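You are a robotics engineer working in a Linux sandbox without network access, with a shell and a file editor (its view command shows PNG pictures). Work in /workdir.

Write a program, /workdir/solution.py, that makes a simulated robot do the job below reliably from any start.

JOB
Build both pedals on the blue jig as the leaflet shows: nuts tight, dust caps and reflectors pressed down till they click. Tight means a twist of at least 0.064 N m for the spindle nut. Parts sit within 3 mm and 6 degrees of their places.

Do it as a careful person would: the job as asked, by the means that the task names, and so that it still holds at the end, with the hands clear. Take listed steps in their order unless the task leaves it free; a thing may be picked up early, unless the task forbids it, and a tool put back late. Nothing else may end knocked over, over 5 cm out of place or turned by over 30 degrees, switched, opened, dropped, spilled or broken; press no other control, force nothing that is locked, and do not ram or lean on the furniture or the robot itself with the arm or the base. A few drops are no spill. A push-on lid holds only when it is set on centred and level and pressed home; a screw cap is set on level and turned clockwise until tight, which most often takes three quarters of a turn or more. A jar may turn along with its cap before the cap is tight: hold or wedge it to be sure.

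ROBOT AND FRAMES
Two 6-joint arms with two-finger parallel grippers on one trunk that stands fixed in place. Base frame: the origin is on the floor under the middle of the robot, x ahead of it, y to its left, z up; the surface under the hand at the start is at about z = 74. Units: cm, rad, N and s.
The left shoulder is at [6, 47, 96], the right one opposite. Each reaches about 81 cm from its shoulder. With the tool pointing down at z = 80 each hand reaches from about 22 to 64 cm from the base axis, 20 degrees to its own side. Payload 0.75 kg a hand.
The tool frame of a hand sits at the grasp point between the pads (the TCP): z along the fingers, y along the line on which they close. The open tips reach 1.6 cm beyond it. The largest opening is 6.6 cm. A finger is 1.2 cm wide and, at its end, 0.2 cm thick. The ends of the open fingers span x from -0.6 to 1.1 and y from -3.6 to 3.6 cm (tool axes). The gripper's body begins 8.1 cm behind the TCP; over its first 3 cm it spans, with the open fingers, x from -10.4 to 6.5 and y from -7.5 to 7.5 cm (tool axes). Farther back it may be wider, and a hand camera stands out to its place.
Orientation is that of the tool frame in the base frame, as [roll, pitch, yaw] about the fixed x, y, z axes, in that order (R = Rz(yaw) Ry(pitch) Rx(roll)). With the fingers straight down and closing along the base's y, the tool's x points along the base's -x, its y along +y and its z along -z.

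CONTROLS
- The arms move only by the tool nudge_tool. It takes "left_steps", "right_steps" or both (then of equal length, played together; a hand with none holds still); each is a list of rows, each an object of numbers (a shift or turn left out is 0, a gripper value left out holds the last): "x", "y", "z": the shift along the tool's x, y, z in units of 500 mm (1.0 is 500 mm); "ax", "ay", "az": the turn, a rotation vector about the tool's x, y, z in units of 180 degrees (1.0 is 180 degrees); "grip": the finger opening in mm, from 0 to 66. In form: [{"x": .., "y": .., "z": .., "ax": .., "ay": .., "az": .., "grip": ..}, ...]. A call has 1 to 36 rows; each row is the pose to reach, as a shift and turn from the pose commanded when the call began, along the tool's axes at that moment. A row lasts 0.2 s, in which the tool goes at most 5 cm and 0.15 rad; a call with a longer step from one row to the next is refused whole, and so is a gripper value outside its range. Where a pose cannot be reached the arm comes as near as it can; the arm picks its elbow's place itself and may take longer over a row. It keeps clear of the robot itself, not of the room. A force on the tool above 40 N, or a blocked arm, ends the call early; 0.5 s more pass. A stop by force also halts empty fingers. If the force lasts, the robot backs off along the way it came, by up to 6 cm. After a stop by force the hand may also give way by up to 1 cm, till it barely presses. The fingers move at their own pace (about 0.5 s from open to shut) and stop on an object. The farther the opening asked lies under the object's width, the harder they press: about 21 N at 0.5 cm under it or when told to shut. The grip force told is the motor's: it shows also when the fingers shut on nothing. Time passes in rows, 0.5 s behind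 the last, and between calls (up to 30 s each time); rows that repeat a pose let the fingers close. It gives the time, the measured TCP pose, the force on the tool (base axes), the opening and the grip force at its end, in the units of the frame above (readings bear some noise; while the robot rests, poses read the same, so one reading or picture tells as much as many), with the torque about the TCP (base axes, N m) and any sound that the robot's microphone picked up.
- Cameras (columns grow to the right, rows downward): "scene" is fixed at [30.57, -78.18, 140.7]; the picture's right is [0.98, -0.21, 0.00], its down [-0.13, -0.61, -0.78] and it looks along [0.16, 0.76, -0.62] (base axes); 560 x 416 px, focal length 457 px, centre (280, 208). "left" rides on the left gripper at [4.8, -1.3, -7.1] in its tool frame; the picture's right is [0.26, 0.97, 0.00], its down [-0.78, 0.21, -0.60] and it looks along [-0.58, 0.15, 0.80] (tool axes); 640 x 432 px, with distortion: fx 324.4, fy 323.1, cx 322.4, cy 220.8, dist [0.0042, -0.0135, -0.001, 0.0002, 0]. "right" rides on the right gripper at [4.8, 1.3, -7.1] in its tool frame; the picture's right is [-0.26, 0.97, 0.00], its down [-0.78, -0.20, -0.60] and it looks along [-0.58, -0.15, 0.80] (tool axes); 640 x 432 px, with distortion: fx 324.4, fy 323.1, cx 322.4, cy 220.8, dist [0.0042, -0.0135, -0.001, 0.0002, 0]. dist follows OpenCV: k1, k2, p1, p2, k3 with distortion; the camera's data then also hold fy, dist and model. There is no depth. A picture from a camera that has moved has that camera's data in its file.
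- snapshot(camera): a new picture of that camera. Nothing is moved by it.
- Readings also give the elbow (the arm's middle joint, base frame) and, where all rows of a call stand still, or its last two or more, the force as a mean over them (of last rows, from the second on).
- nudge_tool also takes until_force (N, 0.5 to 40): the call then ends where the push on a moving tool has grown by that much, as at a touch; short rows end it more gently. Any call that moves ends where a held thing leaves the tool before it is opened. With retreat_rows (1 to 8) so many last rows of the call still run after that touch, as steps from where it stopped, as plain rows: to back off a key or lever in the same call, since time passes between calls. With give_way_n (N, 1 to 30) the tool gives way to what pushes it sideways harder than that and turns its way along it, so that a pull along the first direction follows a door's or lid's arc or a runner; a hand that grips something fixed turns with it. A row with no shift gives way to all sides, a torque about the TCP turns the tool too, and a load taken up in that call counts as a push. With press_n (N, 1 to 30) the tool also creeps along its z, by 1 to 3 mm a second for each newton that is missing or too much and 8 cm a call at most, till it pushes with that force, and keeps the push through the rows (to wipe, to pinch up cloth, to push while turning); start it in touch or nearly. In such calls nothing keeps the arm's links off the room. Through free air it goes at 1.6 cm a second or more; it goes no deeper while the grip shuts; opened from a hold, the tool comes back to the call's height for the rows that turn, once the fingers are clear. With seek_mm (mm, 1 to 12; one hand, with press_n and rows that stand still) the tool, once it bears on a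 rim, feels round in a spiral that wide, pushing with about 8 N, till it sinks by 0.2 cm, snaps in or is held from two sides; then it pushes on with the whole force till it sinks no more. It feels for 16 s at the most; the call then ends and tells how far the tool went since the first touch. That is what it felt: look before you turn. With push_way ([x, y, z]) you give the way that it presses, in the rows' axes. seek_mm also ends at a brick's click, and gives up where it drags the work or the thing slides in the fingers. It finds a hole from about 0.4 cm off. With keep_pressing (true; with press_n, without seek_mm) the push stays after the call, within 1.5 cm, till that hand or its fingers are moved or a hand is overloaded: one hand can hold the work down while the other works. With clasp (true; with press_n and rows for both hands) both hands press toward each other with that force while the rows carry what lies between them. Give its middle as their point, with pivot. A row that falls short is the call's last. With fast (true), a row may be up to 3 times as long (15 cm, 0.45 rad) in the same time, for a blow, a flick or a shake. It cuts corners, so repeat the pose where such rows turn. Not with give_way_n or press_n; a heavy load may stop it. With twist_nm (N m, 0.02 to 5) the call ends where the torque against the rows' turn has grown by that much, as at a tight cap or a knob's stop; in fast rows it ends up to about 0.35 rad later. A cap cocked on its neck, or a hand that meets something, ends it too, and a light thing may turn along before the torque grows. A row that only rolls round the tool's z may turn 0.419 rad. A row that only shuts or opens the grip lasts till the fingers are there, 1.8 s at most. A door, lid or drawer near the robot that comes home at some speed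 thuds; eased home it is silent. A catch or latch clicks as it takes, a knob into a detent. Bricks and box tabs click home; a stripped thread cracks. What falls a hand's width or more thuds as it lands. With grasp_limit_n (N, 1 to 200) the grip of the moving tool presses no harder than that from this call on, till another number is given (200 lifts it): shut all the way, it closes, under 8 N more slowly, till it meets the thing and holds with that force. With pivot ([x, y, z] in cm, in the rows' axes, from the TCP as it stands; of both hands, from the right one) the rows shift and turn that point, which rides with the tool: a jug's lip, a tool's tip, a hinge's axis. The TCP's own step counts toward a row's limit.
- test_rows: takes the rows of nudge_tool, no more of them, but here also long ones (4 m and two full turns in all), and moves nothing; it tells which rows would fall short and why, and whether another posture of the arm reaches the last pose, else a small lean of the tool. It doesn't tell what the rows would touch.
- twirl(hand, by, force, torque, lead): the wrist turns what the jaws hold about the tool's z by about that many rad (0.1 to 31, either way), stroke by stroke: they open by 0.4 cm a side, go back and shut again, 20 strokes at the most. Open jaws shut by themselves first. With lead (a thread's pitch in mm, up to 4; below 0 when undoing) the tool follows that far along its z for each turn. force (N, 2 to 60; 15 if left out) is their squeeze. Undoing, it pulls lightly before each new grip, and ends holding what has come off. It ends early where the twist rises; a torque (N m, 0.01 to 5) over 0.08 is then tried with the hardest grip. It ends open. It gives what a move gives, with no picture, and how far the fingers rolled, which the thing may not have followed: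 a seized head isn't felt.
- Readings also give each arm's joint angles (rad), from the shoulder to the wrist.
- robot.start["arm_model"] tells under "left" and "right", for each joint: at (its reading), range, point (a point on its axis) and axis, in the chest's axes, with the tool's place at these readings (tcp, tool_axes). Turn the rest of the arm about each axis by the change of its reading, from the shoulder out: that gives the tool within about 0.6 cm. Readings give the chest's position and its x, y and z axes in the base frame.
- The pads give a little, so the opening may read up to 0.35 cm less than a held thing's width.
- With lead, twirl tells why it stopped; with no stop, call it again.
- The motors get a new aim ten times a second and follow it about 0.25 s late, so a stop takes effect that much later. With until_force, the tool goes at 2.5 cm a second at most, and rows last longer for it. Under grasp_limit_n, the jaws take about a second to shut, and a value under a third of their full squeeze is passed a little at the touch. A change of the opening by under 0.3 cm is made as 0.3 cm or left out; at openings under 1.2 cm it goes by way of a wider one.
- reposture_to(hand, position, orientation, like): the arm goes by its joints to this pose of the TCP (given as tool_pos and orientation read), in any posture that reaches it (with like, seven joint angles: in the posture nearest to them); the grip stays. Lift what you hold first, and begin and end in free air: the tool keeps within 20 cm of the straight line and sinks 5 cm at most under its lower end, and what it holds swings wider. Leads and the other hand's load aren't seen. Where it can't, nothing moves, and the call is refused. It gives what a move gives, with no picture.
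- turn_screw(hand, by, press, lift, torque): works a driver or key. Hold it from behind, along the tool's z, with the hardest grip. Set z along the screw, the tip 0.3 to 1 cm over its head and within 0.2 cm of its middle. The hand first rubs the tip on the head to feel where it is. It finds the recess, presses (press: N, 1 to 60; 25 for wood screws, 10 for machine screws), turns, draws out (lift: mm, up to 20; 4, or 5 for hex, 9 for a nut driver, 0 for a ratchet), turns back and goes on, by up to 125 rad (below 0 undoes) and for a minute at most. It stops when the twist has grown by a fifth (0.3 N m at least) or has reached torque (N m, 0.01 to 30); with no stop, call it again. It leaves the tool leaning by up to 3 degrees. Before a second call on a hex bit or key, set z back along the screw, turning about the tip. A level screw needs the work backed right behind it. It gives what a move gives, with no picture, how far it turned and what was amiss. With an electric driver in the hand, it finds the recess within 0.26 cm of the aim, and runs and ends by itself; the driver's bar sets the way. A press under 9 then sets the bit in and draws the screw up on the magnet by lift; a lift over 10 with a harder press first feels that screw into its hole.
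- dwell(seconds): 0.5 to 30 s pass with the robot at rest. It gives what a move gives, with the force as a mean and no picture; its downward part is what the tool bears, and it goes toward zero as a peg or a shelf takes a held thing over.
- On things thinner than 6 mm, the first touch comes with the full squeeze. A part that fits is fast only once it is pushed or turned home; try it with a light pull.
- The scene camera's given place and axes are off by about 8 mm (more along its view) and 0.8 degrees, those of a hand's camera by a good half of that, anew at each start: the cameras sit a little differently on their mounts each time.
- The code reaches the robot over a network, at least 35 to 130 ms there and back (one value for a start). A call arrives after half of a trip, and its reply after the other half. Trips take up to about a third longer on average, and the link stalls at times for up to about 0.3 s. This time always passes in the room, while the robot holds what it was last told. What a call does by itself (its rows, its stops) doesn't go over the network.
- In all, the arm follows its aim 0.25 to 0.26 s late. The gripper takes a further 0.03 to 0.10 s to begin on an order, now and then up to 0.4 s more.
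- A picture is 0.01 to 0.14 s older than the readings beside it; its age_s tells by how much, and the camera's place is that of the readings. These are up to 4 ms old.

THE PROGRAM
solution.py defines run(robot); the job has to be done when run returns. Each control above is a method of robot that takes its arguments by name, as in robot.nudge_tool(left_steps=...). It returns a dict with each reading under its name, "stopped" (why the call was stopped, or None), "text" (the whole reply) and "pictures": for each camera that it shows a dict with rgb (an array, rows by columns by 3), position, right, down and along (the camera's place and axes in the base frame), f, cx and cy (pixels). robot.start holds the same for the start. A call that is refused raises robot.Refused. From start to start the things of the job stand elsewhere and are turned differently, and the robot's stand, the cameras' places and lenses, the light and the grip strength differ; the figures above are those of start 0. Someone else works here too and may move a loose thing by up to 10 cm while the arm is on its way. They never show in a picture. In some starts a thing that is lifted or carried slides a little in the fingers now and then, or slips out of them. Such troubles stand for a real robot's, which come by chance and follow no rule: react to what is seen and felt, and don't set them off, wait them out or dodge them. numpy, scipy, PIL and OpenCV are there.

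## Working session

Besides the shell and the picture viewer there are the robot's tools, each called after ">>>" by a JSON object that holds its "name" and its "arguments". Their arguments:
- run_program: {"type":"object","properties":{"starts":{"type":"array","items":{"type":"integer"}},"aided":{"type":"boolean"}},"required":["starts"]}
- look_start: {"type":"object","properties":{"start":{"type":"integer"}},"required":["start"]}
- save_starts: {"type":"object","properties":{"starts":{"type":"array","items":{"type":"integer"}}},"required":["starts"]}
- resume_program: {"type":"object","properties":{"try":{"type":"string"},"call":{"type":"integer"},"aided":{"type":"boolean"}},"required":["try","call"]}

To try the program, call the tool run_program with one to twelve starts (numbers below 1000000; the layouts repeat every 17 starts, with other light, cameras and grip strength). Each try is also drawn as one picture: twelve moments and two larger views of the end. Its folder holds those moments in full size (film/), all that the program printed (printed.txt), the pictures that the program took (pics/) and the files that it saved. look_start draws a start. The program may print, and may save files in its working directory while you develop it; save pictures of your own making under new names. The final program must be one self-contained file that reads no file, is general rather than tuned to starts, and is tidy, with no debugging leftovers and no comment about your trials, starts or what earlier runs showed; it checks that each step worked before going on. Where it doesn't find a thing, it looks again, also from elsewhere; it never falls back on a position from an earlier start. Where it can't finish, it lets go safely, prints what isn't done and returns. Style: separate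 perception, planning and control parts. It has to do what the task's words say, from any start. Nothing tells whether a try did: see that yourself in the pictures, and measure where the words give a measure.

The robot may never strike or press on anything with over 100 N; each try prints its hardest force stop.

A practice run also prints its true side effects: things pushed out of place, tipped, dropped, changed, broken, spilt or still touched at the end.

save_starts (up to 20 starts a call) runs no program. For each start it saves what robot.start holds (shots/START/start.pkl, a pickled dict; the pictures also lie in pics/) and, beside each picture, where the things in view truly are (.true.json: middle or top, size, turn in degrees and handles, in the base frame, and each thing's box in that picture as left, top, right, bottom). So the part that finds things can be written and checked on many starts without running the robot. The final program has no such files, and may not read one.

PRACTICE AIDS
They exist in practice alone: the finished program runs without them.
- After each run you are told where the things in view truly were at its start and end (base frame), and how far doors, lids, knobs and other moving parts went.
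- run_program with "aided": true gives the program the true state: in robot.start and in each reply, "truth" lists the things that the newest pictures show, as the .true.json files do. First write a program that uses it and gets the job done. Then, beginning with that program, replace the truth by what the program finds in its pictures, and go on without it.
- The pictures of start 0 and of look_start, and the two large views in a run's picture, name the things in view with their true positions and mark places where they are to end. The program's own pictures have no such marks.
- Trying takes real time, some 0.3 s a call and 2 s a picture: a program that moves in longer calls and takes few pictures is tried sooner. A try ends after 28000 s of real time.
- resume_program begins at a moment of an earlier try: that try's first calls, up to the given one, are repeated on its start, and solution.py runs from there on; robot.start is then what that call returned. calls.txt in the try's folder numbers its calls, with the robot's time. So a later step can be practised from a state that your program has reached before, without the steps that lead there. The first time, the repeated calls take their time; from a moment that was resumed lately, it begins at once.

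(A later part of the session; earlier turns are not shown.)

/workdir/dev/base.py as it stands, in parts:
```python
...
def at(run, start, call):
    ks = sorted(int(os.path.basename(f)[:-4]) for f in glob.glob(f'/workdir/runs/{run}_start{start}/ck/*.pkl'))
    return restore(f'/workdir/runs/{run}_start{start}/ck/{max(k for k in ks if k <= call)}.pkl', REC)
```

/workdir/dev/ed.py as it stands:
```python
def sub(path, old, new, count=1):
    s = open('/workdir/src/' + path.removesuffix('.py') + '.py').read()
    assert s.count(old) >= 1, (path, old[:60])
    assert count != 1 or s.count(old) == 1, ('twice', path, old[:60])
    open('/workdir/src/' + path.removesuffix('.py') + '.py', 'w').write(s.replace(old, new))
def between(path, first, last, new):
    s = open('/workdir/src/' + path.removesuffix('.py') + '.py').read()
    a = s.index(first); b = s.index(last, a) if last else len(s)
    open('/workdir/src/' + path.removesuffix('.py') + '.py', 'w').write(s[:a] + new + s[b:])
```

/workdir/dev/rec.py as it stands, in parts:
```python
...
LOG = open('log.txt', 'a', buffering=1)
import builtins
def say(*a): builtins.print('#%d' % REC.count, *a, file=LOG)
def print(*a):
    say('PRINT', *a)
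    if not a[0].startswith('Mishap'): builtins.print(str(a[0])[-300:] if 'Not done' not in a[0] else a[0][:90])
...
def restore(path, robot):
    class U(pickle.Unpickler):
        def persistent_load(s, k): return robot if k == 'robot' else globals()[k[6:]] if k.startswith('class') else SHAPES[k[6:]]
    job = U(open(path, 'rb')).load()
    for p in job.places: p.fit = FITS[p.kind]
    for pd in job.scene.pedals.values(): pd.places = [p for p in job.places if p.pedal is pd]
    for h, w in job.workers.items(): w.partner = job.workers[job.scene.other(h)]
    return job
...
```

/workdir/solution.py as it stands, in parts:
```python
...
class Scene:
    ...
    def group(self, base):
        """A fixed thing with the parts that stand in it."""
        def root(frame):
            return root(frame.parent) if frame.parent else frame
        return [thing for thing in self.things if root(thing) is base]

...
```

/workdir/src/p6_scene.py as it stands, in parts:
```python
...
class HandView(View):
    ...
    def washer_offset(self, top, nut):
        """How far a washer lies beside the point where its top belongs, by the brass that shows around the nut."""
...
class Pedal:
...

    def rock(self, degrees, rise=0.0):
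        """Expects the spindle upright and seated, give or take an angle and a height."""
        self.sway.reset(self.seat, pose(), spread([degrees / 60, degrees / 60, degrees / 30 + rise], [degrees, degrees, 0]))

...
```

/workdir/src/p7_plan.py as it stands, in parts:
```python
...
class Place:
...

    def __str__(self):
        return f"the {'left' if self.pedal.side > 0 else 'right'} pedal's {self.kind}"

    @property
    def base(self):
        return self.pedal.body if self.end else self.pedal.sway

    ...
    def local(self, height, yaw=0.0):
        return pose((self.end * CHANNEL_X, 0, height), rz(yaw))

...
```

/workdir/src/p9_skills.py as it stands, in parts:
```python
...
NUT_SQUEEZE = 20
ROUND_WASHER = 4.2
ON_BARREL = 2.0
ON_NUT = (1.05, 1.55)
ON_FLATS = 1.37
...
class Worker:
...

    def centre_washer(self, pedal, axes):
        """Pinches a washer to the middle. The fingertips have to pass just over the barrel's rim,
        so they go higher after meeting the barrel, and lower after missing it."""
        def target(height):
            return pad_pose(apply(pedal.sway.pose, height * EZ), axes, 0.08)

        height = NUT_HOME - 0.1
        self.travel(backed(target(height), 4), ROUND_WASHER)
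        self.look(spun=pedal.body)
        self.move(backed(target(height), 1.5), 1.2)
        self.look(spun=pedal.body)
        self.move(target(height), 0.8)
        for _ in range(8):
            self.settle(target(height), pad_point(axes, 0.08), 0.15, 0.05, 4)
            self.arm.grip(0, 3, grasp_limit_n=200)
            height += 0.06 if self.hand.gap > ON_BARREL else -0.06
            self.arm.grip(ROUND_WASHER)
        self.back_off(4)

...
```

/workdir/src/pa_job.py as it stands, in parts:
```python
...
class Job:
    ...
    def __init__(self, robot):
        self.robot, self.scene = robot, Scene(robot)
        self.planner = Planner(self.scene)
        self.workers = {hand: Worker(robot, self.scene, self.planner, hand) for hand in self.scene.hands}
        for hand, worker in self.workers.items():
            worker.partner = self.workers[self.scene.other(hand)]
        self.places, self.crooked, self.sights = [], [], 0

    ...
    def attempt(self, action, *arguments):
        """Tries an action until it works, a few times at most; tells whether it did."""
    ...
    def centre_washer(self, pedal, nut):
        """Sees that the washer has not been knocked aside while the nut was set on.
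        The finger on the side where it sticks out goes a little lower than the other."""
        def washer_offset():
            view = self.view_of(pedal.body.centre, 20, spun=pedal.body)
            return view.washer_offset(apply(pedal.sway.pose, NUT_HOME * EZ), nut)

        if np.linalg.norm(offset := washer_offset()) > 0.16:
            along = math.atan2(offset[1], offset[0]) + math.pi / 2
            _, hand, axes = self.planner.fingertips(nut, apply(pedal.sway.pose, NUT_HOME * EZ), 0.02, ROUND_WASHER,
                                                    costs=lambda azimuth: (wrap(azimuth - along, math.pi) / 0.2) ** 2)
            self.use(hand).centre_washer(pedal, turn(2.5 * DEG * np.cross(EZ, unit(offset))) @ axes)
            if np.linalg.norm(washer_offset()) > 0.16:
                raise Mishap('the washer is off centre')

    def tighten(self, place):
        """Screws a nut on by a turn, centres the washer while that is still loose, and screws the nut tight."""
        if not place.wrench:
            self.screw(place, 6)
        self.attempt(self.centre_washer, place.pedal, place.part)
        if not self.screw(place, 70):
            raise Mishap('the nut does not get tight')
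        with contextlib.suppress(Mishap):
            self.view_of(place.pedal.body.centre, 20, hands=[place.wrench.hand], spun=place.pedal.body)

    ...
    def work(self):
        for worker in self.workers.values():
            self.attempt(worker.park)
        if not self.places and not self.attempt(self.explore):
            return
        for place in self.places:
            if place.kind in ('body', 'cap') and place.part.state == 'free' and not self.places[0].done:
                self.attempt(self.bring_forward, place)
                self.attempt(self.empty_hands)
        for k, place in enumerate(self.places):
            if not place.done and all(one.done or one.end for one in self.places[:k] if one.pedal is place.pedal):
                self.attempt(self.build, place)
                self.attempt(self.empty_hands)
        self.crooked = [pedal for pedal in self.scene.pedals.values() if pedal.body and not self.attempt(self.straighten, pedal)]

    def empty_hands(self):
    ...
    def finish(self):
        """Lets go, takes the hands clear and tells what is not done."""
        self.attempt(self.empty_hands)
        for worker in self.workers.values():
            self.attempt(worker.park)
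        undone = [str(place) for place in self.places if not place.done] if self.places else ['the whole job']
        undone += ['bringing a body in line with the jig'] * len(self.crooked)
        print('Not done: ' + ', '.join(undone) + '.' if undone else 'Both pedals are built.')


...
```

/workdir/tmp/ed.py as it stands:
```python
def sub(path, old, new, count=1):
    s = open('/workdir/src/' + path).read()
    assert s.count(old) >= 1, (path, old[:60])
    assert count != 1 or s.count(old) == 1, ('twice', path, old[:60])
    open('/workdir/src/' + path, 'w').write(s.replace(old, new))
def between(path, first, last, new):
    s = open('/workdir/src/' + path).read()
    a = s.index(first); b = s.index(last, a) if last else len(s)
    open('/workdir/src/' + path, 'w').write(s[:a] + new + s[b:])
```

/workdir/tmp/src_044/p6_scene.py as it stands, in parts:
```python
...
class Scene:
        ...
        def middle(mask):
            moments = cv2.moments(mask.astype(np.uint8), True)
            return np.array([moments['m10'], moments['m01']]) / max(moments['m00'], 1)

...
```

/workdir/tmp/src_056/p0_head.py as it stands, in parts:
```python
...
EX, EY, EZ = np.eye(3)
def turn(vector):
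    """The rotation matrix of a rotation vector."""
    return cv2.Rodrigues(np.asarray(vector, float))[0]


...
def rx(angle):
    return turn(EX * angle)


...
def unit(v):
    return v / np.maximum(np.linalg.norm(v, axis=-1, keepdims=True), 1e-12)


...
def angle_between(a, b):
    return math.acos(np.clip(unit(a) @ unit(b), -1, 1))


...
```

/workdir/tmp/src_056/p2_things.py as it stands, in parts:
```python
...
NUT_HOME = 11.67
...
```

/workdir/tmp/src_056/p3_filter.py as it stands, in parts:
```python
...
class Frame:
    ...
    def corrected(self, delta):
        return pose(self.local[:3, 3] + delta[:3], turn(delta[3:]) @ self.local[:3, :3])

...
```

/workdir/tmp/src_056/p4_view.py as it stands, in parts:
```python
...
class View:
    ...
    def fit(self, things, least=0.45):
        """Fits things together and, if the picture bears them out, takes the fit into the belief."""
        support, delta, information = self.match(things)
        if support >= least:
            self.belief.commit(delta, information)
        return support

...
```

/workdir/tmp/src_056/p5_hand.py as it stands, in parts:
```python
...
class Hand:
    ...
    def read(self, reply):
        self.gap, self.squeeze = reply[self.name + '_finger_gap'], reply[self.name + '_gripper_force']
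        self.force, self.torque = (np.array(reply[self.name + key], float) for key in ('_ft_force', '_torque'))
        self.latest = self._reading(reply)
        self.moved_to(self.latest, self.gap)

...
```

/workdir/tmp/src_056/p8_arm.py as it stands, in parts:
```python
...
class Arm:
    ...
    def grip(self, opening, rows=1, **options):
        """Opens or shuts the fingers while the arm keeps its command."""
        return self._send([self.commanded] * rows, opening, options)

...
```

```bash
cd /workdir/dev; python - <<'EOF'
from ed import *
sub('p9_skills', "ON_BARREL = 2.0\n", "ON_BARREL = 1.8\nWEDGED = 0.28\n")
sub('p9_skills', '''    def centre_washer(self, pedal, axes):
        """Pinches a washer to the middle. The fingertips have to pass just over the barrel's rim,
        so they go higher after meeting the barrel, and lower after missing it."""
''', '''    def centre_washer(self, pedal, axes, far):
        """Pinches a washer that lies some way aside to the middle, hard if it is wedged. The fingertips have to pass
        just over the barrel's rim, so they go higher after meeting the barrel, and lower after missing it."""
''')
sub('p9_skills', "        height = NUT_HOME - 0.1\n", "        height = NUT_HOME - min(0.6 * far, 0.3)\n")
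sub('p9_skills', "            self.arm.grip(0, 3, grasp_limit_n=200)\n            height +=", "            self.arm.grip(0, 3, grasp_limit_n=200 if far > WEDGED else NUT_SQUEEZE)\n            height +=")
sub('pa_job', "        if np.linalg.norm(offset := washer_offset()) > 0.16:\n", "        offset = washer_offset()\n        if (far := np.linalg.norm(offset)) > 0.16:\n")
sub('pa_job', "np.cross(EZ, unit(offset))) @ axes)", "np.cross(EZ, offset / far)) @ axes, far)")
EOF
cd ..; diff -r tmp/src_056 src; cat dev/dryall.sh; grep -n "washer" dev/dry.py | head
```

```text
diff -r tmp/src_056/p6_scene.py src/p6_scene.py
247c247
<         self.side, self.body = side, None
---
>         self.side, self.body, self.places = side, None, []
diff -r tmp/src_056/p7_plan.py src/p7_plan.py
96a97
>         pedal.places.append(self)
120c121,124
<         """From now on the part is expected at rest in this place."""
---
>         """From now on the part is expected at rest in this place, and the parts under it as settled in theirs."""
>         for under in self.pedal.places:
>             if under.done and under.kind in ('body', 'outer bearing'):
>                 under.part.local = shifted(under.part.local, min(under.fit.seat + 0.06 - under.part.local[2, 3], 0) * EZ)
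diff -r tmp/src_056/p9_skills.py src/p9_skills.py
10a11,13
> ROUND_WASHER = 4.2
> ON_BARREL = 1.8
> WEDGED = 0.28
409,411c412,414
<     def centre_washer(self, pedal, axes):
<         """Pinches a washer to the middle. The fingertips have to pass just over the barrel's rim,
<         so they go higher after meeting the barrel, and lower after missing it."""
---
>     def centre_washer(self, pedal, axes, far):
>         """Pinches a washer that lies some way aside to the middle, hard if it is wedged. The fingertips have to pass
>         just over the barrel's rim, so they go higher after meeting the barrel, and lower after missing it."""
415,416c418,419
<         height = NUT_HOME - 0.1
<         self.travel(backed(target(height), 4), 3.2)
---
>         height = NUT_HOME - min(0.6 * far, 0.3)
>         self.travel(backed(target(height), 4), ROUND_WASHER)
423,425c426,428
<             self.arm.grip(0, 3, grasp_limit_n=NUT_SQUEEZE)
<             height += 0.06 if self.hand.gap > 2 * WASHER_RADIUS + 0.1 else -0.06
<             self.arm.grip(3.2)
---
>             self.arm.grip(0, 3, grasp_limit_n=200 if far > WEDGED else NUT_SQUEEZE)
>             height += 0.06 if self.hand.gap > ON_BARREL else -0.06
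>             self.arm.grip(ROUND_WASHER)
diff -r tmp/src_056/pa_job.py src/pa_job.py
283c283,284
<         if np.linalg.norm(offset := washer_offset()) > 0.16:
---
>         offset = washer_offset()
>         if (far := np.linalg.norm(offset)) > 0.16:
285c286
<             _, hand, axes = self.planner.fingertips(nut, apply(pedal.sway.pose, NUT_HOME * EZ), 0.02, 3.2,
---
>             _, hand, axes = self.planner.fingertips(nut, apply(pedal.sway.pose, NUT_HOME * EZ), 0.02, ROUND_WASHER,
287c288
<             self.use(hand).centre_washer(pedal, turn(2.5 * DEG * np.cross(EZ, unit(offset))) @ axes)
---
>             self.use(hand).centre_washer(pedal, turn(2.5 * DEG * np.cross(EZ, offset / far)) @ axes, far)
#!/bin/bash
cd /workdir; printf '%s\n' "$@" | OMP_NUM_THREADS=1 xargs -P2 -I{} sh -c 'timeout 280 python dev/dry.py {} 2>&1 | tail -n 3 | cut -c1-100 | sed "s/^/{}: /"'
44:Dummy.washer_offset = lambda *a: np.zeros(3)
```

```bash
cd /workdir/dev; python - <<'EOF'
from ed import *
sub('p6_scene', '''    def rock(self, degrees, rise=0.0):''', '''    def __str__(self):
        return f"the {'left' if self.side > 0 else 'right'} pedal"

    def rock(self, degrees, rise=0.0):''')
sub('p7_plan', '''f"the {'left' if self.pedal.side > 0 else 'right'} pedal's {self.kind}"''', '''f"{self.pedal}'s {self.kind}"''')
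sub('pa_job', "self.places, self.crooked, self.sights = [], [], 0", "self.places, self.corrected, self.sights = [], {}, 0")
sub('pa_job', "        self.attempt(self.centre_washer, place.pedal, place.part)\n", '''        self.corrected[f"centring {place.pedal}'s washer"] = self.attempt(self.centre_washer, place.pedal, place.part)\n''')
sub('pa_job', '''        self.crooked = [pedal for pedal in self.scene.pedals.values() if pedal.body and not self.attempt(self.straighten, pedal)]
''', '''        for pedal in self.scene.pedals.values():
            if pedal.body:
                self.corrected[f'bringing {pedal} in line with the jig'] = self.attempt(self.straighten, pedal)
''')
sub('pa_job', "        undone += ['bringing a body in line with the jig'] * len(self.crooked)\n", "        undone += [correction for correction, done in self.corrected.items() if not done]\n")
EOF
cd ..; sed -i "s/^    for h, w in job.workers.items(): w.partner = job.workers\[job.scene.other(h)\]$/&\n    job.__dict__.setdefault('corrected', {})/" dev/rec.py; cat dev/base.py | head -40; grep -n "crooked" -r dev/*.py src | head
sed -i 's/^Dummy.washer_offset = .*/import itertools as _it; _c = _it.count(); Dummy.washer_offset = lambda *a: np.array([[0.4, 0.1, 0], [0.1, 0.2, 0], [0, 0.2, 0], [0, 0, 0]][next(_c) % 4], float)/' dev/dry.py; OMP_NUM_THREADS=1 dev/dryall.sh 0 5 9 14
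```

```text
import sys, os, pickle, glob, time
os.makedirs('/workdir/tmp/base', exist_ok=True); os.chdir('/workdir/tmp/base')
exec(compile(''.join(open(f).read() for f in sorted(glob.glob('/workdir/src/p*.py'))) + open('/workdir/dev/rec.py').read(), 'all.py', 'exec'))
from builtins import print
class _R:
    class Refused(Exception): pass
    start = None
REC = Recorder(_R())
def at(run, start, call):
    ks = sorted(int(os.path.basename(f)[:-4]) for f in glob.glob(f'/workdir/runs/{run}_start{start}/ck/*.pkl'))
    return restore(f'/workdir/runs/{run}_start{start}/ck/{max(k for k in ks if k <= call)}.pkl', REC)
0: Both pedals are built.
5: Both pedals are built.
14: Both pedals are built.
9: Both pedals are built.
```

```bash
cd /workdir; cat > tmp/chk.py <<'EOF'
exec(open('/workdir/dev/base.py').read())
for s in range(190, 202):
    ks = sorted(int(os.path.basename(f)[:-4]) for f in glob.glob(f'/workdir/runs/056_start{s}/ck/*.pkl'))
    out = []
    for k in ks[9:16:2]:
        job = at('056', s, k)
        out.append([round(float(p.part.local[2, 3] - p.fit.seat), 2) for p in job.places if p.kind in ('body', 'outer bearing') and p.done])
    print(s, out)
EOF
OMP_NUM_THREADS=1 python tmp/chk.py
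```

```text
190 [[0.02, 0.02, -0.01], [0.02, 0.0, -0.01, -0.06], [-0.01, -0.02, 0.01, -0.06], [-0.02, -0.04, 0.0, -0.06]]
191 [[-0.0, -0.07, -0.0], [0.0, -0.07, -0.02, -0.01], [0.0, -0.07, -0.01, -0.02], [-0.01, -0.08, -0.01, -0.06]]
192 [[-0.06, -0.03, 0.01], [-0.05, -0.02, -0.09, -0.0], [-0.09, -0.01, -0.09, -0.0], [-0.09, -0.01, -0.09, -0.0]]
193 [[0.03, 0.06, -0.01], [0.03, 0.05, 0.02, 0.02], [0.02, 0.03, 0.01, -0.0], [0.0, 0.01, 0.0, 0.03]]
194 [[0.01, 0.12], [0.01, 0.06, 0.11, 0.0], [0.01, 0.07, 0.12, 0.02], [-0.04, 0.03, 0.12, 0.04]]
195 [[0.07, 0.03, 0.07], [0.08, 0.04, 0.21, -0.07], [0.04, -0.01, 0.2, -0.08], [0.04, -0.01, 0.2, -0.08]]
196 [[-0.01, 0.01, 0.03], [0.01, 0.01, -0.01, -0.06], [0.05, 0.01, -0.01, -0.03], [0.06, 0.0, -0.01, -0.03]]
197 [[0.01, 0.06, -0.0], [0.02, 0.04, -0.01, 0.01], [0.01, 0.02, 0.04, 0.03], [0.02, 0.01, 0.04, 0.03]]
198 [[0.0, 0.03, 0.01], [-0.0, 0.01, -0.07, -0.05], [-0.03, -0.01, -0.08, -0.05], [-0.05, -0.03, -0.08, -0.05]]
199 [[0.13], [0.09, 0.01, 0.01], [0.08, -0.01, 0.01, -0.04], [0.07, -0.03, 0.05, -0.06]]
200 [[0.02, 0.03, 0.01], [0.02, 0.02, -0.01, 0.0], [0.0, 0.03, -0.01, 0.03], [-0.02, -0.01, -0.02, 0.02]]
201 [[-0.06, 0.01, 0.02], [-0.05, -0.03, 0.02, -0.0], [-0.03, -0.04, 0.01, -0.05], [-0.03, -0.08, 0.0, -0.05]]
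```

```bash
cd /workdir; cp -r src tmp/src_060; cat src/p*.py > solution.py; cp solution.py tmp/solution_060.py; python - <<'EOF'
import ast, re, collections
s=open('/workdir/solution.py').read(); t=ast.parse(s)
names=collections.Counter(re.findall(r'[A-Za-z_]\w*', s))
defs=[n.name for n in ast.walk(t) if isinstance(n,(ast.FunctionDef,ast.ClassDef))]+[x.id for n in t.body if isinstance(n,ast.Assign) for tg in n.targets for x in ast.walk(tg) if isinstance(x,ast.Name)]
print('unused', [d for d in defs if names[d]<2], 'lines', s.count('\n'), 'longest', max(map(len,s.split('\n'))))
EOF
grep -n -i "open(\|pickle\|truth\|debug\|imwrite\|trial\|TODO\|print(" solution.py; sed -n 1,45p solution.py
```

```text
unused ['rx', 'angle_between'] lines 2814 longest 147
580:        """How well the colour steps at pixels (points by trials by 2) match those of the outline.
648:            trials = best[rng.integers(len(best), size=700)]
649:            trials[1:] += rng.normal(size=(699, len(sizes))) * np.minimum(width / np.maximum(sizes, 1e-6), 1.2)
650:            score = -0.003 * np.sum(trials ** 2, axis=1) * sum(len(o.points) for o in few)
652:                pixels = start[:, None] + (motion @ modes.T @ trials.T).transpose(0, 2, 1)
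654:            best, width = trials[np.argsort(-score)[:8]], width / 2.2
2477:                print(f'Mishap: {mishap}.')
2806:        print('Not done: ' + ', '.join(undone) + '.' if undone else 'Both pedals are built.')
"""Builds two platform pedals on the blue jig, in the order of the leaflet.

Perception fits solid models of the things to the edges in the pictures and keeps their poses,
with the errors of arms and cameras, in one Kalman filter. Planning picks grasps that the arms
reach without touching anything else. Control brings the soft arms to those poses.
Lengths are in cm, angles in rad, forces in N.
"""
import collections
import contextlib
import functools
import itertools
import math

import cv2
import numpy as np
from scipy.spatial import ConvexHull
from scipy.spatial.distance import cdist
from scipy.spatial.transform import Rotation

# ======================================================================================
# Geometry
# ======================================================================================

DEG = math.pi / 180
EX, EY, EZ = np.eye(3)


def turn(vector):
    """The rotation matrix of a rotation vector."""
    return cv2.Rodrigues(np.asarray(vector, float))[0]


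def turn_vector(matrix):
    return Rotation.from_matrix(matrix).as_rotvec()


def rx(angle):
    return turn(EX * angle)


def ry(angle):
    return turn(EY * angle)


def rz(angle):
```

```bash
cd /workdir; grep -n -A4 "def angle_between" src/p0_head.py; python - <<'EOF'
import re
s=open('src/p0_head.py').read()
m=re.search(r'def angle_between.*?\n\n\n', s+'\n\n', re.S); ab=m.group(0)
s=s.replace('def rx(angle):\n    return turn(EX * angle)\n\n\n','')
assert ab.rstrip() in s
s=s.replace(ab,'') if ab in s else s.replace(ab.rstrip()+'\n','').rstrip('\n')+'\n\n\n'
open('src/p0_head.py','w').write(s)
r=open('dev/rec.py').read()
r=r.replace("import builtins\n","import builtins\n"+ab+"def rx(angle): return turn(EX * angle)\n",1)
open('dev/rec.py','w').write(r)
EOF
tail -n 22 src/p0_head.py; grep -n "angle_between\|\brx(" src/* dev/dry.py | head; rm -r tmp/src_060; cp -r src tmp/src_060; OMP_NUM_THREADS=1 dev/dryall.sh 2 3; cat src/p*.py > solution.py; cp solution.py tmp/solution_060.py; python -c "
import solution; print(solution.run)"; grep -c "development only" solution.py
```

```text
81:def angle_between(a, b):
82-    return math.acos(np.clip(unit(a) @ unit(b), -1, 1))
83-
84-
85-def twist_about(point, axes=np.eye(3)):

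def shifted(frame, shift):
    return pose(frame[:3, 3] + shift, frame[:3, :3])


def skew(v):
    return np.array([[0, -v[2], v[1]], [v[2], 0, -v[0]], [-v[1], v[0], 0]])


def unit(v):
    return v / np.maximum(np.linalg.norm(v, axis=-1, keepdims=True), 1e-12)


def wrap(angle, period=2 * math.pi):
    return (angle + period / 2) % period - period / 2


def twist_about(point, axes=np.eye(3)):
    """Maps a shift of a point and a turn about it, both along axes, to a twist about the origin."""
    return np.block([[axes, skew(point) @ axes], [np.zeros((3, 3)), axes]])


3: Both pedals are built.
2: Both pedals are built.
<function run at 0x7f68684c3a60>
0
```

>>> {"name": "run_program", "arguments": {"starts": [202,203,204,205,206,207,208,209,210,211,212,213]}}

```text
start 202: the program ran to its end; ended at 2184 s after 1534 calls; force stops 0; side effects: none; picture: runs/060_start202/film.png
truly, at the start (base frame, cm): pedal spindle middle [68.1, 27.0, 81.7], turned -65.0 degrees; dust seal middle [54.4, 20.5, 76.4], turned -65.0 degrees; inner bearing middle [51.9, 25.8, 76.5], turned -65.0 degrees; pedal body middle [38.2, 32.7, 75.1], turned 116.0 degrees; outer bearing middle [49.4, 31.0, 76.5], turned -65.0 degrees; spindle washer middle [46.9, 36.3, 76.4], turned -65.0 degrees; pedal spindle middle [57.8, -22.1, 81.7], turned -91.0 degrees; dust seal middle [42.6, -21.9, 76.4], turned -91.0 degrees; inner bearing middle [42.5, -27.7, 76.5], turned -91.0 degrees; pedal body middle [69.8, -28.4, 78.4], turned 91.0 degrees; outer bearing middle [42.4, -33.5, 76.5], turned -91.0 degrees; spindle washer middle [42.3, -39.3, 76.4], turned -91.0 degrees; spindle nut middle [60.9, 23.6, 76.6], turned -65.0 degrees; dust cap middle [63.4, 30.0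, 76.4], turned -9.0 degrees; pedal reflector middle [55.8, 34.3, 78.5], turned -65.0 degrees; pedal reflector middle [53.4, 39.5, 78.5], turned -65.0 degrees
truly, at the end (base frame, cm): pedal body middle [54.0, 7.7, 82.2], turned -89.0 degrees; pedal body middle [54.0, -5.9, 82.2], turned -92.0 degrees; dust cap middle [54.0, 7.7, 87.3], turned 24.0 degrees; pedal reflector middle [54.1, 3.4, 83.3], turned -89.0 degrees; pedal reflector middle [53.9, 12.0, 83.3], turned -89.0 degrees; dust cap middle [54.0, -5.9, 87.3], turned 28.0 degrees; pedal reflector middle [53.9, -10.1, 83.3], turned -92.0 degrees; pedal reflector middle [54.2, -1.6, 83.3], turned 88.0 degrees; pedal parts board middle [50.5, -30.7, 76.2], turned -91.0 degrees; pedal parts board middle [57.7, 31.9, 76.2], turned -65.0 degrees
Both pedals are built.

start 203: the program ran to its end; ended at 2123 s after 1520 calls; force stops 0; side effects: none; picture: runs/060_start203/film.png
truly, at the start (base frame, cm): pedal spindle middle [51.4, 19.2, 81.7], turned -107.0 degrees; dust seal middle [36.8, 23.5, 76.4], turned -107.0 degrees; inner bearing middle [38.4, 29.0, 76.5], turned -107.0 degrees; pedal body middle [37.0, 48.6, 78.4], turned -151.0 degrees; outer bearing middle [40.1, 34.6, 76.5], turned -107.0 degrees; spindle washer middle [41.7, 40.2, 76.4], turned -107.0 degrees; pedal spindle middle [62.1, -14.7, 81.7], turned -85.0 degrees; dust seal middle [47.0, -16.1, 76.4], turned -85.0 degrees; inner bearing middle [47.5, -21.9, 76.5], turned -85.0 degrees; pedal body middle [63.5, -39.7, 78.4], turned 35.0 degrees; outer bearing middle [48.0, -27.6, 76.5], turned -85.0 degrees; spindle washer middle [48.6, -33.4, 76.4], turned -85.0 degrees; spindle nut middle [43.7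, 21.4, 76.6], turned -107.0 degrees; dust cap middle [59.6, 44.4, 75.0], turned 101.0 degrees; pedal reflector middle [47.0, 32.7, 78.5], turned -107.0 degrees; pedal reflector middle [48.7, 38.3, 78.5], turned -107.0 degrees
truly, at the end (base frame, cm): pedal body middle [54.0, 7.7, 82.2], turned 92.0 degrees; pedal spindle middle [54.0, -5.8, 81.5], turned -93.0 degrees; dust seal middle [54.0, -5.8, 77.6], turned -171.0 degrees; pedal body middle [54.1, -5.7, 82.2], turned -92.0 degrees; dust cap middle [54.0, 7.7, 87.3], turned 163.0 degrees; pedal reflector middle [54.2, 3.4, 83.4], turned -88.0 degrees; pedal reflector middle [53.8, 12.0, 83.3], turned -88.0 degrees; dust cap middle [54.1, -5.7, 87.3], turned 79.0 degrees; pedal reflector middle [54.2, -1.4, 83.3], turned -92.0 degrees; pedal reflector middle [53.9, -10.0, 83.3], turned -92.0 degrees; pedal parts board middle [46.7, 29.6, 76.2], turned -107.0 degrees
Both pedals are built.

start 204: the program ran to its end; ended at 2285 s after 1589 calls; force stops 0; side effects: none; picture: runs/060_start204/film.png
truly, at the start (base frame, cm): pedal spindle middle [50.8, 17.9, 81.7], turned -96.0 degrees; dust seal middle [35.7, 19.4, 76.4], turned -96.0 degrees; inner bearing middle [36.3, 25.1, 76.5], turned -96.0 degrees; pedal body middle [55.4, 38.2, 79.8], turned -166.0 degrees; outer bearing middle [36.8, 30.9, 76.5], turned -96.0 degrees; spindle washer middle [37.4, 36.7, 76.4], turned -96.0 degrees; pedal spindle middle [64.0, -16.2, 81.7], turned -88.0 degrees; dust seal middle [48.8, -16.8, 76.4], turned -88.0 degrees; inner bearing middle [49.0, -22.6, 76.5], turned -88.0 degrees; pedal body middle [43.6, -5.1, 78.4], turned 61.0 degrees; spindle nut middle [42.9, 18.7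, 76.6], turned -96.0 degrees; dust cap middle [45.2, 44.1, 75.0], turned 4.0 degrees; pedal reflector middle [44.0, 30.4, 78.5], turned -96.0 degrees; pedal reflector middle [44.6, 36.2, 78.5], turned -96.0 degrees; spindle nut middle [56.0, -16.6, 76.6], turned -88.0 degrees; dust cap middle [54.4, -41.9, 75.0], turned -5.0 degrees
truly, at the end (base frame, cm): pedal body middle [54.0, 7.8, 82.2], turned 92.0 degrees; pedal spindle middle [54.0, -5.8, 81.5], turned -94.0 degrees; pedal body middle [54.0, -5.8, 82.2], turned -91.0 degrees; dust cap middle [54.0, 7.8, 87.3], turned -139.0 degrees; pedal reflector middle [53.9, 12.0, 83.3], turned -88.0 degrees; dust cap middle [54.0, -5.8, 87.3], turned -95.0 degrees; pedal reflector middle [54.1, -1.6, 83.3], turned -91.0 degrees; pedal parts board middle [44.5, 27.3, 76.2], turned -95.0 degrees
Mishap: the cap is no longer there.
Both pedals are built.

start 205: the program ran to its end; ended at 2159 s after 1515 calls; force stops 0; side effects: none; picture: runs/060_start205/film.png
truly, at the start (base frame, cm): pedal spindle middle [68.1, 23.3, 81.7], turned -74.0 degrees; dust seal middle [53.5, 19.2, 76.4], turned -74.0 degrees; inner bearing middle [51.9, 24.8, 76.5], turned -74.0 degrees; pedal body middle [38.6, 30.1, 78.4], turned -2.0 degrees; outer bearing middle [50.4, 30.4, 76.5], turned -74.0 degrees; spindle washer middle [48.8, 36.0, 76.4], turned -74.0 degrees; pedal spindle middle [63.8, -21.8, 81.7], turned -93.0 degrees; dust seal middle [48.6, -20.9, 76.4], turned -93.0 degrees; inner bearing middle [48.2, -26.7, 76.5], turned -93.0 degrees; pedal body middle [38.2, -9.6, 78.4], turned -80.0 degrees; outer bearing middle [47.9, -32.5, 76.5], turned -93.0 degrees; spindle washer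 middle [47.5, -38.3, 76.4], turned -93.0 degrees; spindle nut middle [60.4, 21.2, 76.6], turned -74.0 degrees; dust cap middle [45.0, 5.4, 75.0], turned 13.0 degrees; pedal reflector middle [57.2, 32.5, 78.5], turned -74.0 degrees; pedal reflector middle [55.7, 38.1, 78.5], turned -74.0 degrees
truly, at the end (base frame, cm): pedal body middle [54.0, 7.8, 82.2], turned 92.0 degrees; pedal spindle middle [54.0, -5.8, 81.5], turned -93.0 degrees; pedal body middle [54.0, -5.8, 82.2], turned 88.0 degrees; dust cap middle [54.0, 7.8, 87.3], turned -27.0 degrees; pedal reflector middle [54.2, 3.6, 83.3], turned -88.0 degrees; pedal reflector middle [53.9, 12.1, 83.3], turned -88.0 degrees; dust cap middle [54.0, -5.8, 87.3], turned 19.0 degrees; pedal reflector middle [54.2, -1.5, 83.3], turned -92.0 degrees; pedal reflector middle [53.8, -10.1, 83.3], turned -92.0 degrees; pedal parts board middle [56.2, -30.0, 76.2], turned -93.0 degrees
Both pedals are built.

start 206: the program ran to its end; ended at 2085 s after 1493 calls; force stops 0; side effects: none; picture: runs/060_start206/film.png
truly, at the start (base frame, cm): pedal spindle middle [60.6, 19.7, 81.7], turned -83.0 degrees; dust seal middle [45.5, 17.9, 76.4], turned -83.0 degrees; inner bearing middle [44.8, 23.7, 76.5], turned -83.0 degrees; pedal body middle [48.7, 10.3, 78.4], turned 106.0 degrees; outer bearing middle [44.2, 29.5, 76.5], turned -83.0 degrees; spindle washer middle [43.5, 35.2, 76.4], turned -83.0 degrees; pedal spindle middle [62.2, -18.8, 81.7], turned -84.0 degrees; dust seal middle [47.1, -20.5, 76.4], turned -84.0 degrees; inner bearing middle [47.8, -26.2, 76.5], turned -84.0 degrees; pedal body middle [39.5, -9.9, 78.4], turned 33.0 degrees; outer bearing middle [48.4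, -32.0, 76.5], turned -84.0 degrees; spindle washer middle [49.0, -37.8, 76.4], turned -84.0 degrees; spindle nut middle [52.6, 18.8, 76.6], turned -83.0 degrees; dust cap middle [65.6, 7.1, 75.0], turned -22.0 degrees; pedal reflector middle [51.3, 30.5, 78.5], turned -83.0 degrees; pedal reflector middle [50.6, 36.2, 78.5], turned -83.0 degrees
truly, at the end (base frame, cm): pedal body middle [54.0, 7.7, 82.2], turned -88.0 degrees; pedal body middle [54.0, -5.9, 82.2], turned -92.0 degrees; dust cap middle [54.0, 7.7, 87.3], turned -18.0 degrees; pedal reflector middle [54.2, 3.5, 83.3], turned -88.0 degrees; pedal reflector middle [53.9, 12.0, 83.4], turned -88.0 degrees; dust cap middle [54.0, -5.9, 87.3], turned -52.0 degrees; pedal reflector middle [53.8, -10.2, 83.3], turned -92.0 degrees; pedal reflector middle [54.1, -1.6, 83.3], turned -92.0 degrees; pedal parts board middle [52.5, 27.4, 76.2], turned -83.0 degrees; pedal parts board middle [55.7, -28.2, 76.2], turned -84.0 degrees
Both pedals are built.

start 207: the program ran to its end; ended at 2189 s after 1502 calls; force stops 0; side effects: none; picture: runs/060_start207/film.png
truly, at the start (base frame, cm): pedal spindle middle [67.4, 22.5, 81.7], turned -70.0 degrees; dust seal middle [53.1, 17.3, 76.4], turned -70.0 degrees; inner bearing middle [51.1, 22.8, 76.5], turned -70.0 degrees; pedal body middle [63.3, 0.9, 78.4], turned -170.0 degrees; outer bearing middle [49.1, 28.3, 76.5], turned -70.0 degrees; spindle washer middle [47.2, 33.7, 76.4], turned -70.0 degrees; pedal spindle middle [58.8, -20.4, 81.7], turned -87.0 degrees; dust seal middle [43.6, -21.1, 76.4], turned -87.0 degrees; inner bearing middle [43.9, -26.9, 76.5], turned -87.0 degrees; pedal body middle [45.6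, -48.9, 78.4], turned 145.0 degrees; outer bearing middle [44.2, -32.7, 76.5], turned -87.0 degrees; spindle washer middle [44.5, -38.5, 76.4], turned -87.0 degrees; spindle nut middle [59.8, 19.8, 76.6], turned -70.0 degrees; dust cap middle [38.8, 36.1, 75.0], turned 31.0 degrees; pedal reflector middle [55.9, 30.9, 78.5], turned -70.0 degrees; pedal reflector middle [53.9, 36.3, 78.5], turned -70.0 degrees
truly, at the end (base frame, cm): pedal body middle [54.0, 2.8, 82.2], turned 88.0 degrees; pedal body middle [54.1, -10.8, 82.2], turned -90.0 degrees; dust cap middle [54.0, 2.8, 87.3], turned -73.0 degrees; pedal reflector middle [53.9, -1.5, 83.3], turned -92.0 degrees; pedal reflector middle [54.2, 7.1, 83.3], turned -92.0 degrees; dust cap middle [54.1, -10.8, 87.3], turned 14.0 degrees; pedal reflector middle [54.1, -15.1, 83.3], turned -90.0 degrees; pedal reflector middle [54.0, -6.5, 83.3], turned -90.0 degrees; pedal parts board middle [52.0, -29.5, 76.2], turned -87.0 degrees
Mishap: the spindle has left the fingers.
Mishap: the body has left the fingers.
Both pedals are built.

start 208: the program ran to its end; ended at 2022 s after 1375 calls; force stops 0; side effects: none; picture: runs/060_start208/film.png
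truly, at the start (base frame, cm): pedal spindle middle [57.6, 22.6, 81.7], turned -105.0 degrees; dust seal middle [43.0, 26.5, 76.4], turned -105.0 degrees; inner bearing middle [44.5, 32.1, 76.5], turned -105.0 degrees; pedal body middle [67.6, 4.1, 78.4], turned 121.0 degrees; outer bearing middle [46.0, 37.7, 76.5], turned -105.0 degrees; spindle washer middle [47.5, 43.3, 76.4], turned -105.0 degrees; pedal spindle middle [64.0, -19.2, 81.7], turned -101.0 degrees; dust seal middle [49.0, -16.4, 76.4], turned -101.0 degrees; inner bearing middle [47.9, -22.1, 76.5], turned -101.0 degrees; pedal body middle [64.2, -34.1, 79.8], turned 47.0 degrees; outer bearing middle [46.9, -27.8, 76.5], turned -101.0 degrees; spindle washer middle [45.8, -33.5, 76.4], turned -101.0 degrees; spindle nut middle [49.9, 24.7, 76.6], turned -105.0 degrees; dust cap middle [38.5, 13.1, 75.0], turned 104.0 degrees; pedal reflector middle [53.0, 36.1, 78.5], turned -105.0 degrees; pedal reflector middle [54.5, 41.7, 78.5], turned -105.0 degrees
truly, at the end (base frame, cm): pedal body middle [54.0, 7.8, 82.2], turned -89.0 degrees; pedal body middle [54.0, -5.8, 82.2], turned -90.0 degrees; dust cap middle [54.0, 7.8, 87.3], turned -176.0 degrees; pedal reflector middle [53.9, 12.1, 83.3], turned -89.0 degrees; pedal reflector middle [54.1, 3.5, 83.3], turned -89.0 degrees; dust cap middle [54.0, -5.8, 87.3], turned -34.0 degrees; pedal reflector middle [54.0, -10.1, 83.3], turned -90.0 degrees; pedal reflector middle [54.0, -1.5, 83.3], turned -90.0 degrees; pedal parts board middle [52.9, 32.8, 76.2], turned -105.0 degrees
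Both pedals are built.

start 209: the program ran to its end; ended at 2231 s after 1478 calls; force stops 0; side effects: none; picture: runs/060_start209/film.png
truly, at the start (base frame, cm): pedal spindle middle [65.3, 20.9, 81.7], turned -91.0 degrees; dust seal middle [50.1, 21.1, 76.4], turned -91.0 degrees; inner bearing middle [50.1, 26.9, 76.5], turned -91.0 degrees; pedal body middle [66.8, 38.7, 79.8], turned 150.0 degrees; outer bearing middle [50.2, 32.7, 76.5], turned -91.0 degrees; pedal spindle middle [50.1, -15.8, 81.7], turned -96.0 degrees; dust seal middle [35.0, -14.2, 76.4], turned -96.0 degrees; inner bearing middle [34.4, -20.0, 76.5], turned -96.0 degrees; pedal body middle [38.5, -42.7, 75.1], turned -179.0 degrees; outer bearing middle [33.8, -25.7, 76.5], turned -96.0 degrees; spindle washer middle [33.2, -31.5, 76.4], turned -96.0 degrees; spindle nut middle [57.3, 21.0, 76.6], turned -91.0 degrees; dust cap middle [40.3, 27.4, 75.0], turned -63.0 degrees; pedal reflector middle [57.4, 32.8, 78.5], turned -91.0 degrees; pedal reflector middle [57.4, 38.6, 78.5], turned -91.0 degrees; spindle nut middle [42.1, -15.0, 76.6], turned -96.0 degrees
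truly, at the end (base frame, cm): pedal body middle [54.0, 7.9, 82.2], turned 90.0 degrees; pedal spindle middle [54.0, -5.8, 81.5], turned -93.0 degrees; dust seal middle [54.0, -5.8, 77.6], turned -37.0 degrees; pedal body middle [54.0, -5.8, 82.2], turned 89.0 degrees; dust cap middle [54.0, 7.9, 87.3], turned -165.0 degrees; pedal reflector middle [54.0, 3.6, 83.3], turned -90.0 degrees; dust cap middle [54.0, -5.8, 87.3], turned -151.0 degrees; pedal reflector middle [54.1, -1.5, 83.4], turned -91.0 degrees; pedal parts board middle [41.8, -23.7, 76.2], turned -97.0 degrees
Both pedals are built.

start 210: the program ran to its end; ended at 2513 s after 1650 calls; force stops 0; side effects: none; picture: runs/060_start210/film.png
truly, at the start (base frame, cm): pedal spindle middle [50.3, 19.9, 81.7], turned -97.0 degrees; dust seal middle [35.2, 21.7, 76.4], turned -97.0 degrees; inner bearing middle [36.0, 27.5, 76.5], turned -97.0 degrees; pedal body middle [69.4, 21.3, 78.4], turned 95.0 degrees; outer bearing middle [36.7, 33.2, 76.5], turned -97.0 degrees; spindle washer middle [37.4, 39.0, 76.4], turned -97.0 degrees; pedal spindle middle [52.2, -17.3, 81.7], turned -72.0 degrees; dust seal middle [37.7, -21.9, 76.4], turned -72.0 degrees; inner bearing middle [39.5, -27.5, 76.5], turned -72.0 degrees; pedal body middle [56.8, -23.3, 79.8], turned 32.0 degrees; outer bearing middle [41.2, -33.0, 76.5], turned -72.0 degrees; spindle washer middle [43.0, -38.5, 76.4], turned -72.0 degrees; spindle nut middle [42.4, 20.8, 76.6], turned -97.0 degrees; dust cap middle [45.4, 3.5, 75.0], turned -179.0 degrees; pedal reflector middle [43.8, 32.5, 78.5], turned -97.0 degrees; pedal reflector middle [44.5, 38.3, 78.5], turned -97.0 degrees
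truly, at the end (base frame, cm): pedal body middle [54.1, 7.8, 82.2], turned 90.0 degrees; pedal body middle [54.0, -5.8, 82.2], turned -90.0 degrees; dust cap middle [54.1, 7.8, 87.3], turned 134.0 degrees; pedal reflector middle [54.0, 3.5, 83.4], turned 90.0 degrees; pedal reflector middle [54.1, 12.1, 83.3], turned -90.0 degrees; dust cap middle [54.0, -5.8, 87.3], turned -116.0 degrees; pedal reflector middle [54.0, -10.1, 83.3], turned -90.0 degrees; pedal reflector middle [54.0, -1.5, 83.4], turned -90.0 degrees; pedal parts board middle [44.4, 29.1, 76.2], turned -97.0 degrees; pedal parts board middle [47.9, -27.8, 76.2], turned -73.0 degrees
Mishap: the cap does not go in.
Both pedals are built.

start 211: the program ran to its end; ended at 2177 s after 1475 calls; force stops 0; side effects: none; picture: runs/060_start211/film.png
truly, at the start (base frame, cm): pedal spindle middle [63.8, 16.9, 81.7], turned -97.0 degrees; dust seal middle [48.7, 18.7, 76.4], turned -97.0 degrees; inner bearing middle [49.4, 24.5, 76.5], turned -97.0 degrees; pedal body middle [50.5, 46.3, 78.4], turned -74.0 degrees; outer bearing middle [50.1, 30.3, 76.5], turned -97.0 degrees; spindle washer middle [50.8, 36.0, 76.4], turned -97.0 degrees; pedal spindle middle [65.9, -14.3, 81.7], turned -91.0 degrees; dust seal middle [50.7, -14.1, 76.4], turned -91.0 degrees; inner bearing middle [50.6, -19.9, 76.5], turned -91.0 degrees; pedal body middle [55.3, -40.2, 78.4], turned 56.0 degrees; outer bearing middle [50.5, -25.7, 76.5], turned -91.0 degrees; spindle nut middle [55.9, 17.9, 76.6], turned -97.0 degrees; dust cap middle [40.9, 16.4, 75.0], turned -35.0 degrees; pedal reflector middle [57.3, 29.6, 78.5], turned -97.0 degrees; pedal reflector middle [58.0, 35.4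, 78.5], turned -97.0 degrees; spindle nut middle [57.9, -14.2, 76.6], turned -91.0 degrees
truly, at the end (base frame, cm): pedal body middle [54.0, 7.7, 82.2], turned -87.0 degrees; pedal body middle [54.1, -5.9, 82.2], turned -91.0 degrees; dust cap middle [54.0, 7.7, 87.3], turned 118.0 degrees; pedal reflector middle [53.8, 12.0, 83.3], turned -87.0 degrees; pedal reflector middle [54.2, 3.4, 83.3], turned -87.0 degrees; dust cap middle [54.1, -5.9, 87.3], turned 41.0 degrees; pedal reflector middle [54.2, -1.6, 83.3], turned -91.0 degrees
Both pedals are built.

start 212: the program ran to its end; ended at 2063 s after 1482 calls; force stops 0; side effects: none; picture: runs/060_start212/film.png
truly, at the start (base frame, cm): pedal spindle middle [50.4, 10.6, 81.7], turned -89.0 degrees; dust seal middle [35.2, 10.5, 76.4], turned -89.0 degrees; inner bearing middle [35.2, 16.3, 76.5], turned -89.0 degrees; pedal body middle [46.0, 31.8, 79.8], turned 174.0 degrees; outer bearing middle [35.1, 22.1, 76.5], turned -89.0 degrees; spindle washer middle [35.1, 27.9, 76.4], turned -89.0 degrees; pedal spindle middle [55.4, -26.6, 81.7], turned -96.0 degrees; dust seal middle [40.3, -24.9, 76.4], turned -96.0 degrees; inner bearing middle [39.6, -30.7, 76.5], turned -96.0 degrees; pedal body middle [56.0, -53.3, 78.4], turned 166.0 degrees; outer bearing middle [39.0, -36.4, 76.5], turned -96.0 degrees; spindle washer middle [38.4, -42.2, 76.4], turned -96.0 degrees; spindle nut middle [42.4, 10.5, 76.6], turned -89.0 degrees; dust cap middle [45.4, -1.0, 75.0], turned -67.0 degrees; pedal reflector middle [42.3, 22.3, 78.5], turned -89.0 degrees; pedal reflector middle [42.3, 28.1, 78.5], turned -89.0 degrees
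truly, at the end (base frame, cm): pedal spindle middle [54.0, -2.2, 81.5], turned -92.0 degrees; dust seal middle [54.0, -2.2, 77.6], turned -109.0 degrees; pedal body middle [54.1, -2.2, 82.2], turned 88.0 degrees; pedal body middle [54.0, -15.8, 82.2], turned 91.0 degrees; dust cap middle [54.1, -2.2, 87.3], turned 83.0 degrees; pedal reflector middle [53.9, -6.5, 83.3], turned -92.0 degrees; pedal reflector middle [54.2, 2.1, 83.3], turned -92.0 degrees; dust cap middle [54.0, -15.8, 87.3], turned 3.0 degrees; pedal reflector middle [54.1, -20.1, 83.3], turned 91.0 degrees; pedal reflector middle [54.0, -11.5, 83.3], turned 91.0 degrees; pedal parts board middle [47.3, -34.5, 76.2], turned -96.0 degrees
Both pedals are built.

start 213: the program ran to its end; ended at 2861 s after 1826 calls; force stops 3, the hardest at 44 N; side effects: none; picture: runs/060_start213/film.png
truly, at the start (base frame, cm): pedal spindle middle [62.6, 19.7, 81.7], turned -79.0 degrees; dust seal middle [47.7, 16.8, 76.4], turned -79.0 degrees; inner bearing middle [46.6, 22.5, 76.5], turned -79.0 degrees; pedal body middle [71.0, 23.5, 78.4], turned -94.0 degrees; outer bearing middle [45.5, 28.2, 76.5], turned -79.0 degrees; spindle washer middle [44.4, 33.9, 76.4], turned -79.0 degrees; pedal spindle middle [61.8, -21.0, 81.7], turned -95.0 degrees; dust seal middle [46.7, -19.7, 76.4], turned -95.0 degrees; inner bearing middle [46.2, -25.5, 76.5], turned -95.0 degrees; pedal body middle [63.4, -8.4, 78.4], turned -120.0 degrees; outer bearing middle [45.7, -31.3, 76.5], turned -95.0 degrees; spindle washer middle [45.2, -37.1, 76.4], turned -95.0 degrees; spindle nut middle [54.7, 18.2, 76.6], turned -79.0 degrees; dust cap middle [50.4, 11.3, 75.4], turned 107.0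 degrees; pedal reflector middle [52.5, 29.7, 78.5], turned -79.0 degrees; pedal reflector middle [51.4, 35.4, 78.5], turned -79.0 degrees
truly, at the end (base frame, cm): pedal body middle [54.1, 7.8, 82.2], turned -89.0 degrees; pedal body middle [54.1, -5.8, 82.2], turned -90.0 degrees; dust cap middle [54.1, 7.8, 87.3], turned -100.0 degrees; pedal reflector middle [54.1, 3.5, 83.3], turned -89.0 degrees; pedal reflector middle [54.0, 12.1, 83.3], turned -89.0 degrees; dust cap middle [54.1, -5.8, 87.3], turned 34.0 degrees; pedal reflector middle [54.1, -10.1, 83.3], turned -90.0 degrees; pedal reflector middle [54.1, -1.5, 83.4], turned -90.0 degrees; pedal parts board middle [53.8, -29.4, 76.2], turned -95.0 degrees; pedal parts board middle [53.8, 27.0, 76.2], turned -79.0 degrees
Mishap: the washer is off centre.
Mishap: the washer is off centre.
Mishap: the washer is off centre.
Mishap: the washer is off centre.
Mishap: the washer is off centre.
Mishap: the washer is off centre.
Mishap: the cap does not click.
Not done: centring the right pedal's washer.
```

```bash
cd /workdir; for s in 202 203 204 205 206 207 208 209 210 211 212 213; do echo $s $(cat runs/060_start$s/printed.txt | wc -l) $(grep -c -i "click\|snap" runs/060_start$s/calls.txt); done; ls runs/060_start213 runs/060_start213/film; ls runs/060_start213/pics | wc -l; head -5 runs/060_start213/calls.txt | cut -c1-250
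```

```text
202 1 311
203 1 312
204 2 333
205 1 316
206 1 313
207 3 309
208 1 295
209 1 317
210 2 352
211 1 319
212 1 306
213 8 349
runs/060_start213:
calls.txt
film
film.png
pics
printed.txt
solution.py

runs/060_start213/film:
00_0s.png
01_79s.png
02_163s.png
03_253s.png
04_396s.png
05_620s.png
06_956s.png
07_1179s.png
08_1457s.png
09_1794s.png
10_2467s.png
11_2861s.png
704
1 3.0 s nudge_tool
2 6.4 s nudge_tool
3 9.2 s nudge_tool
4 9.4 s snapshot
5 11.8 s nudge_tool
```

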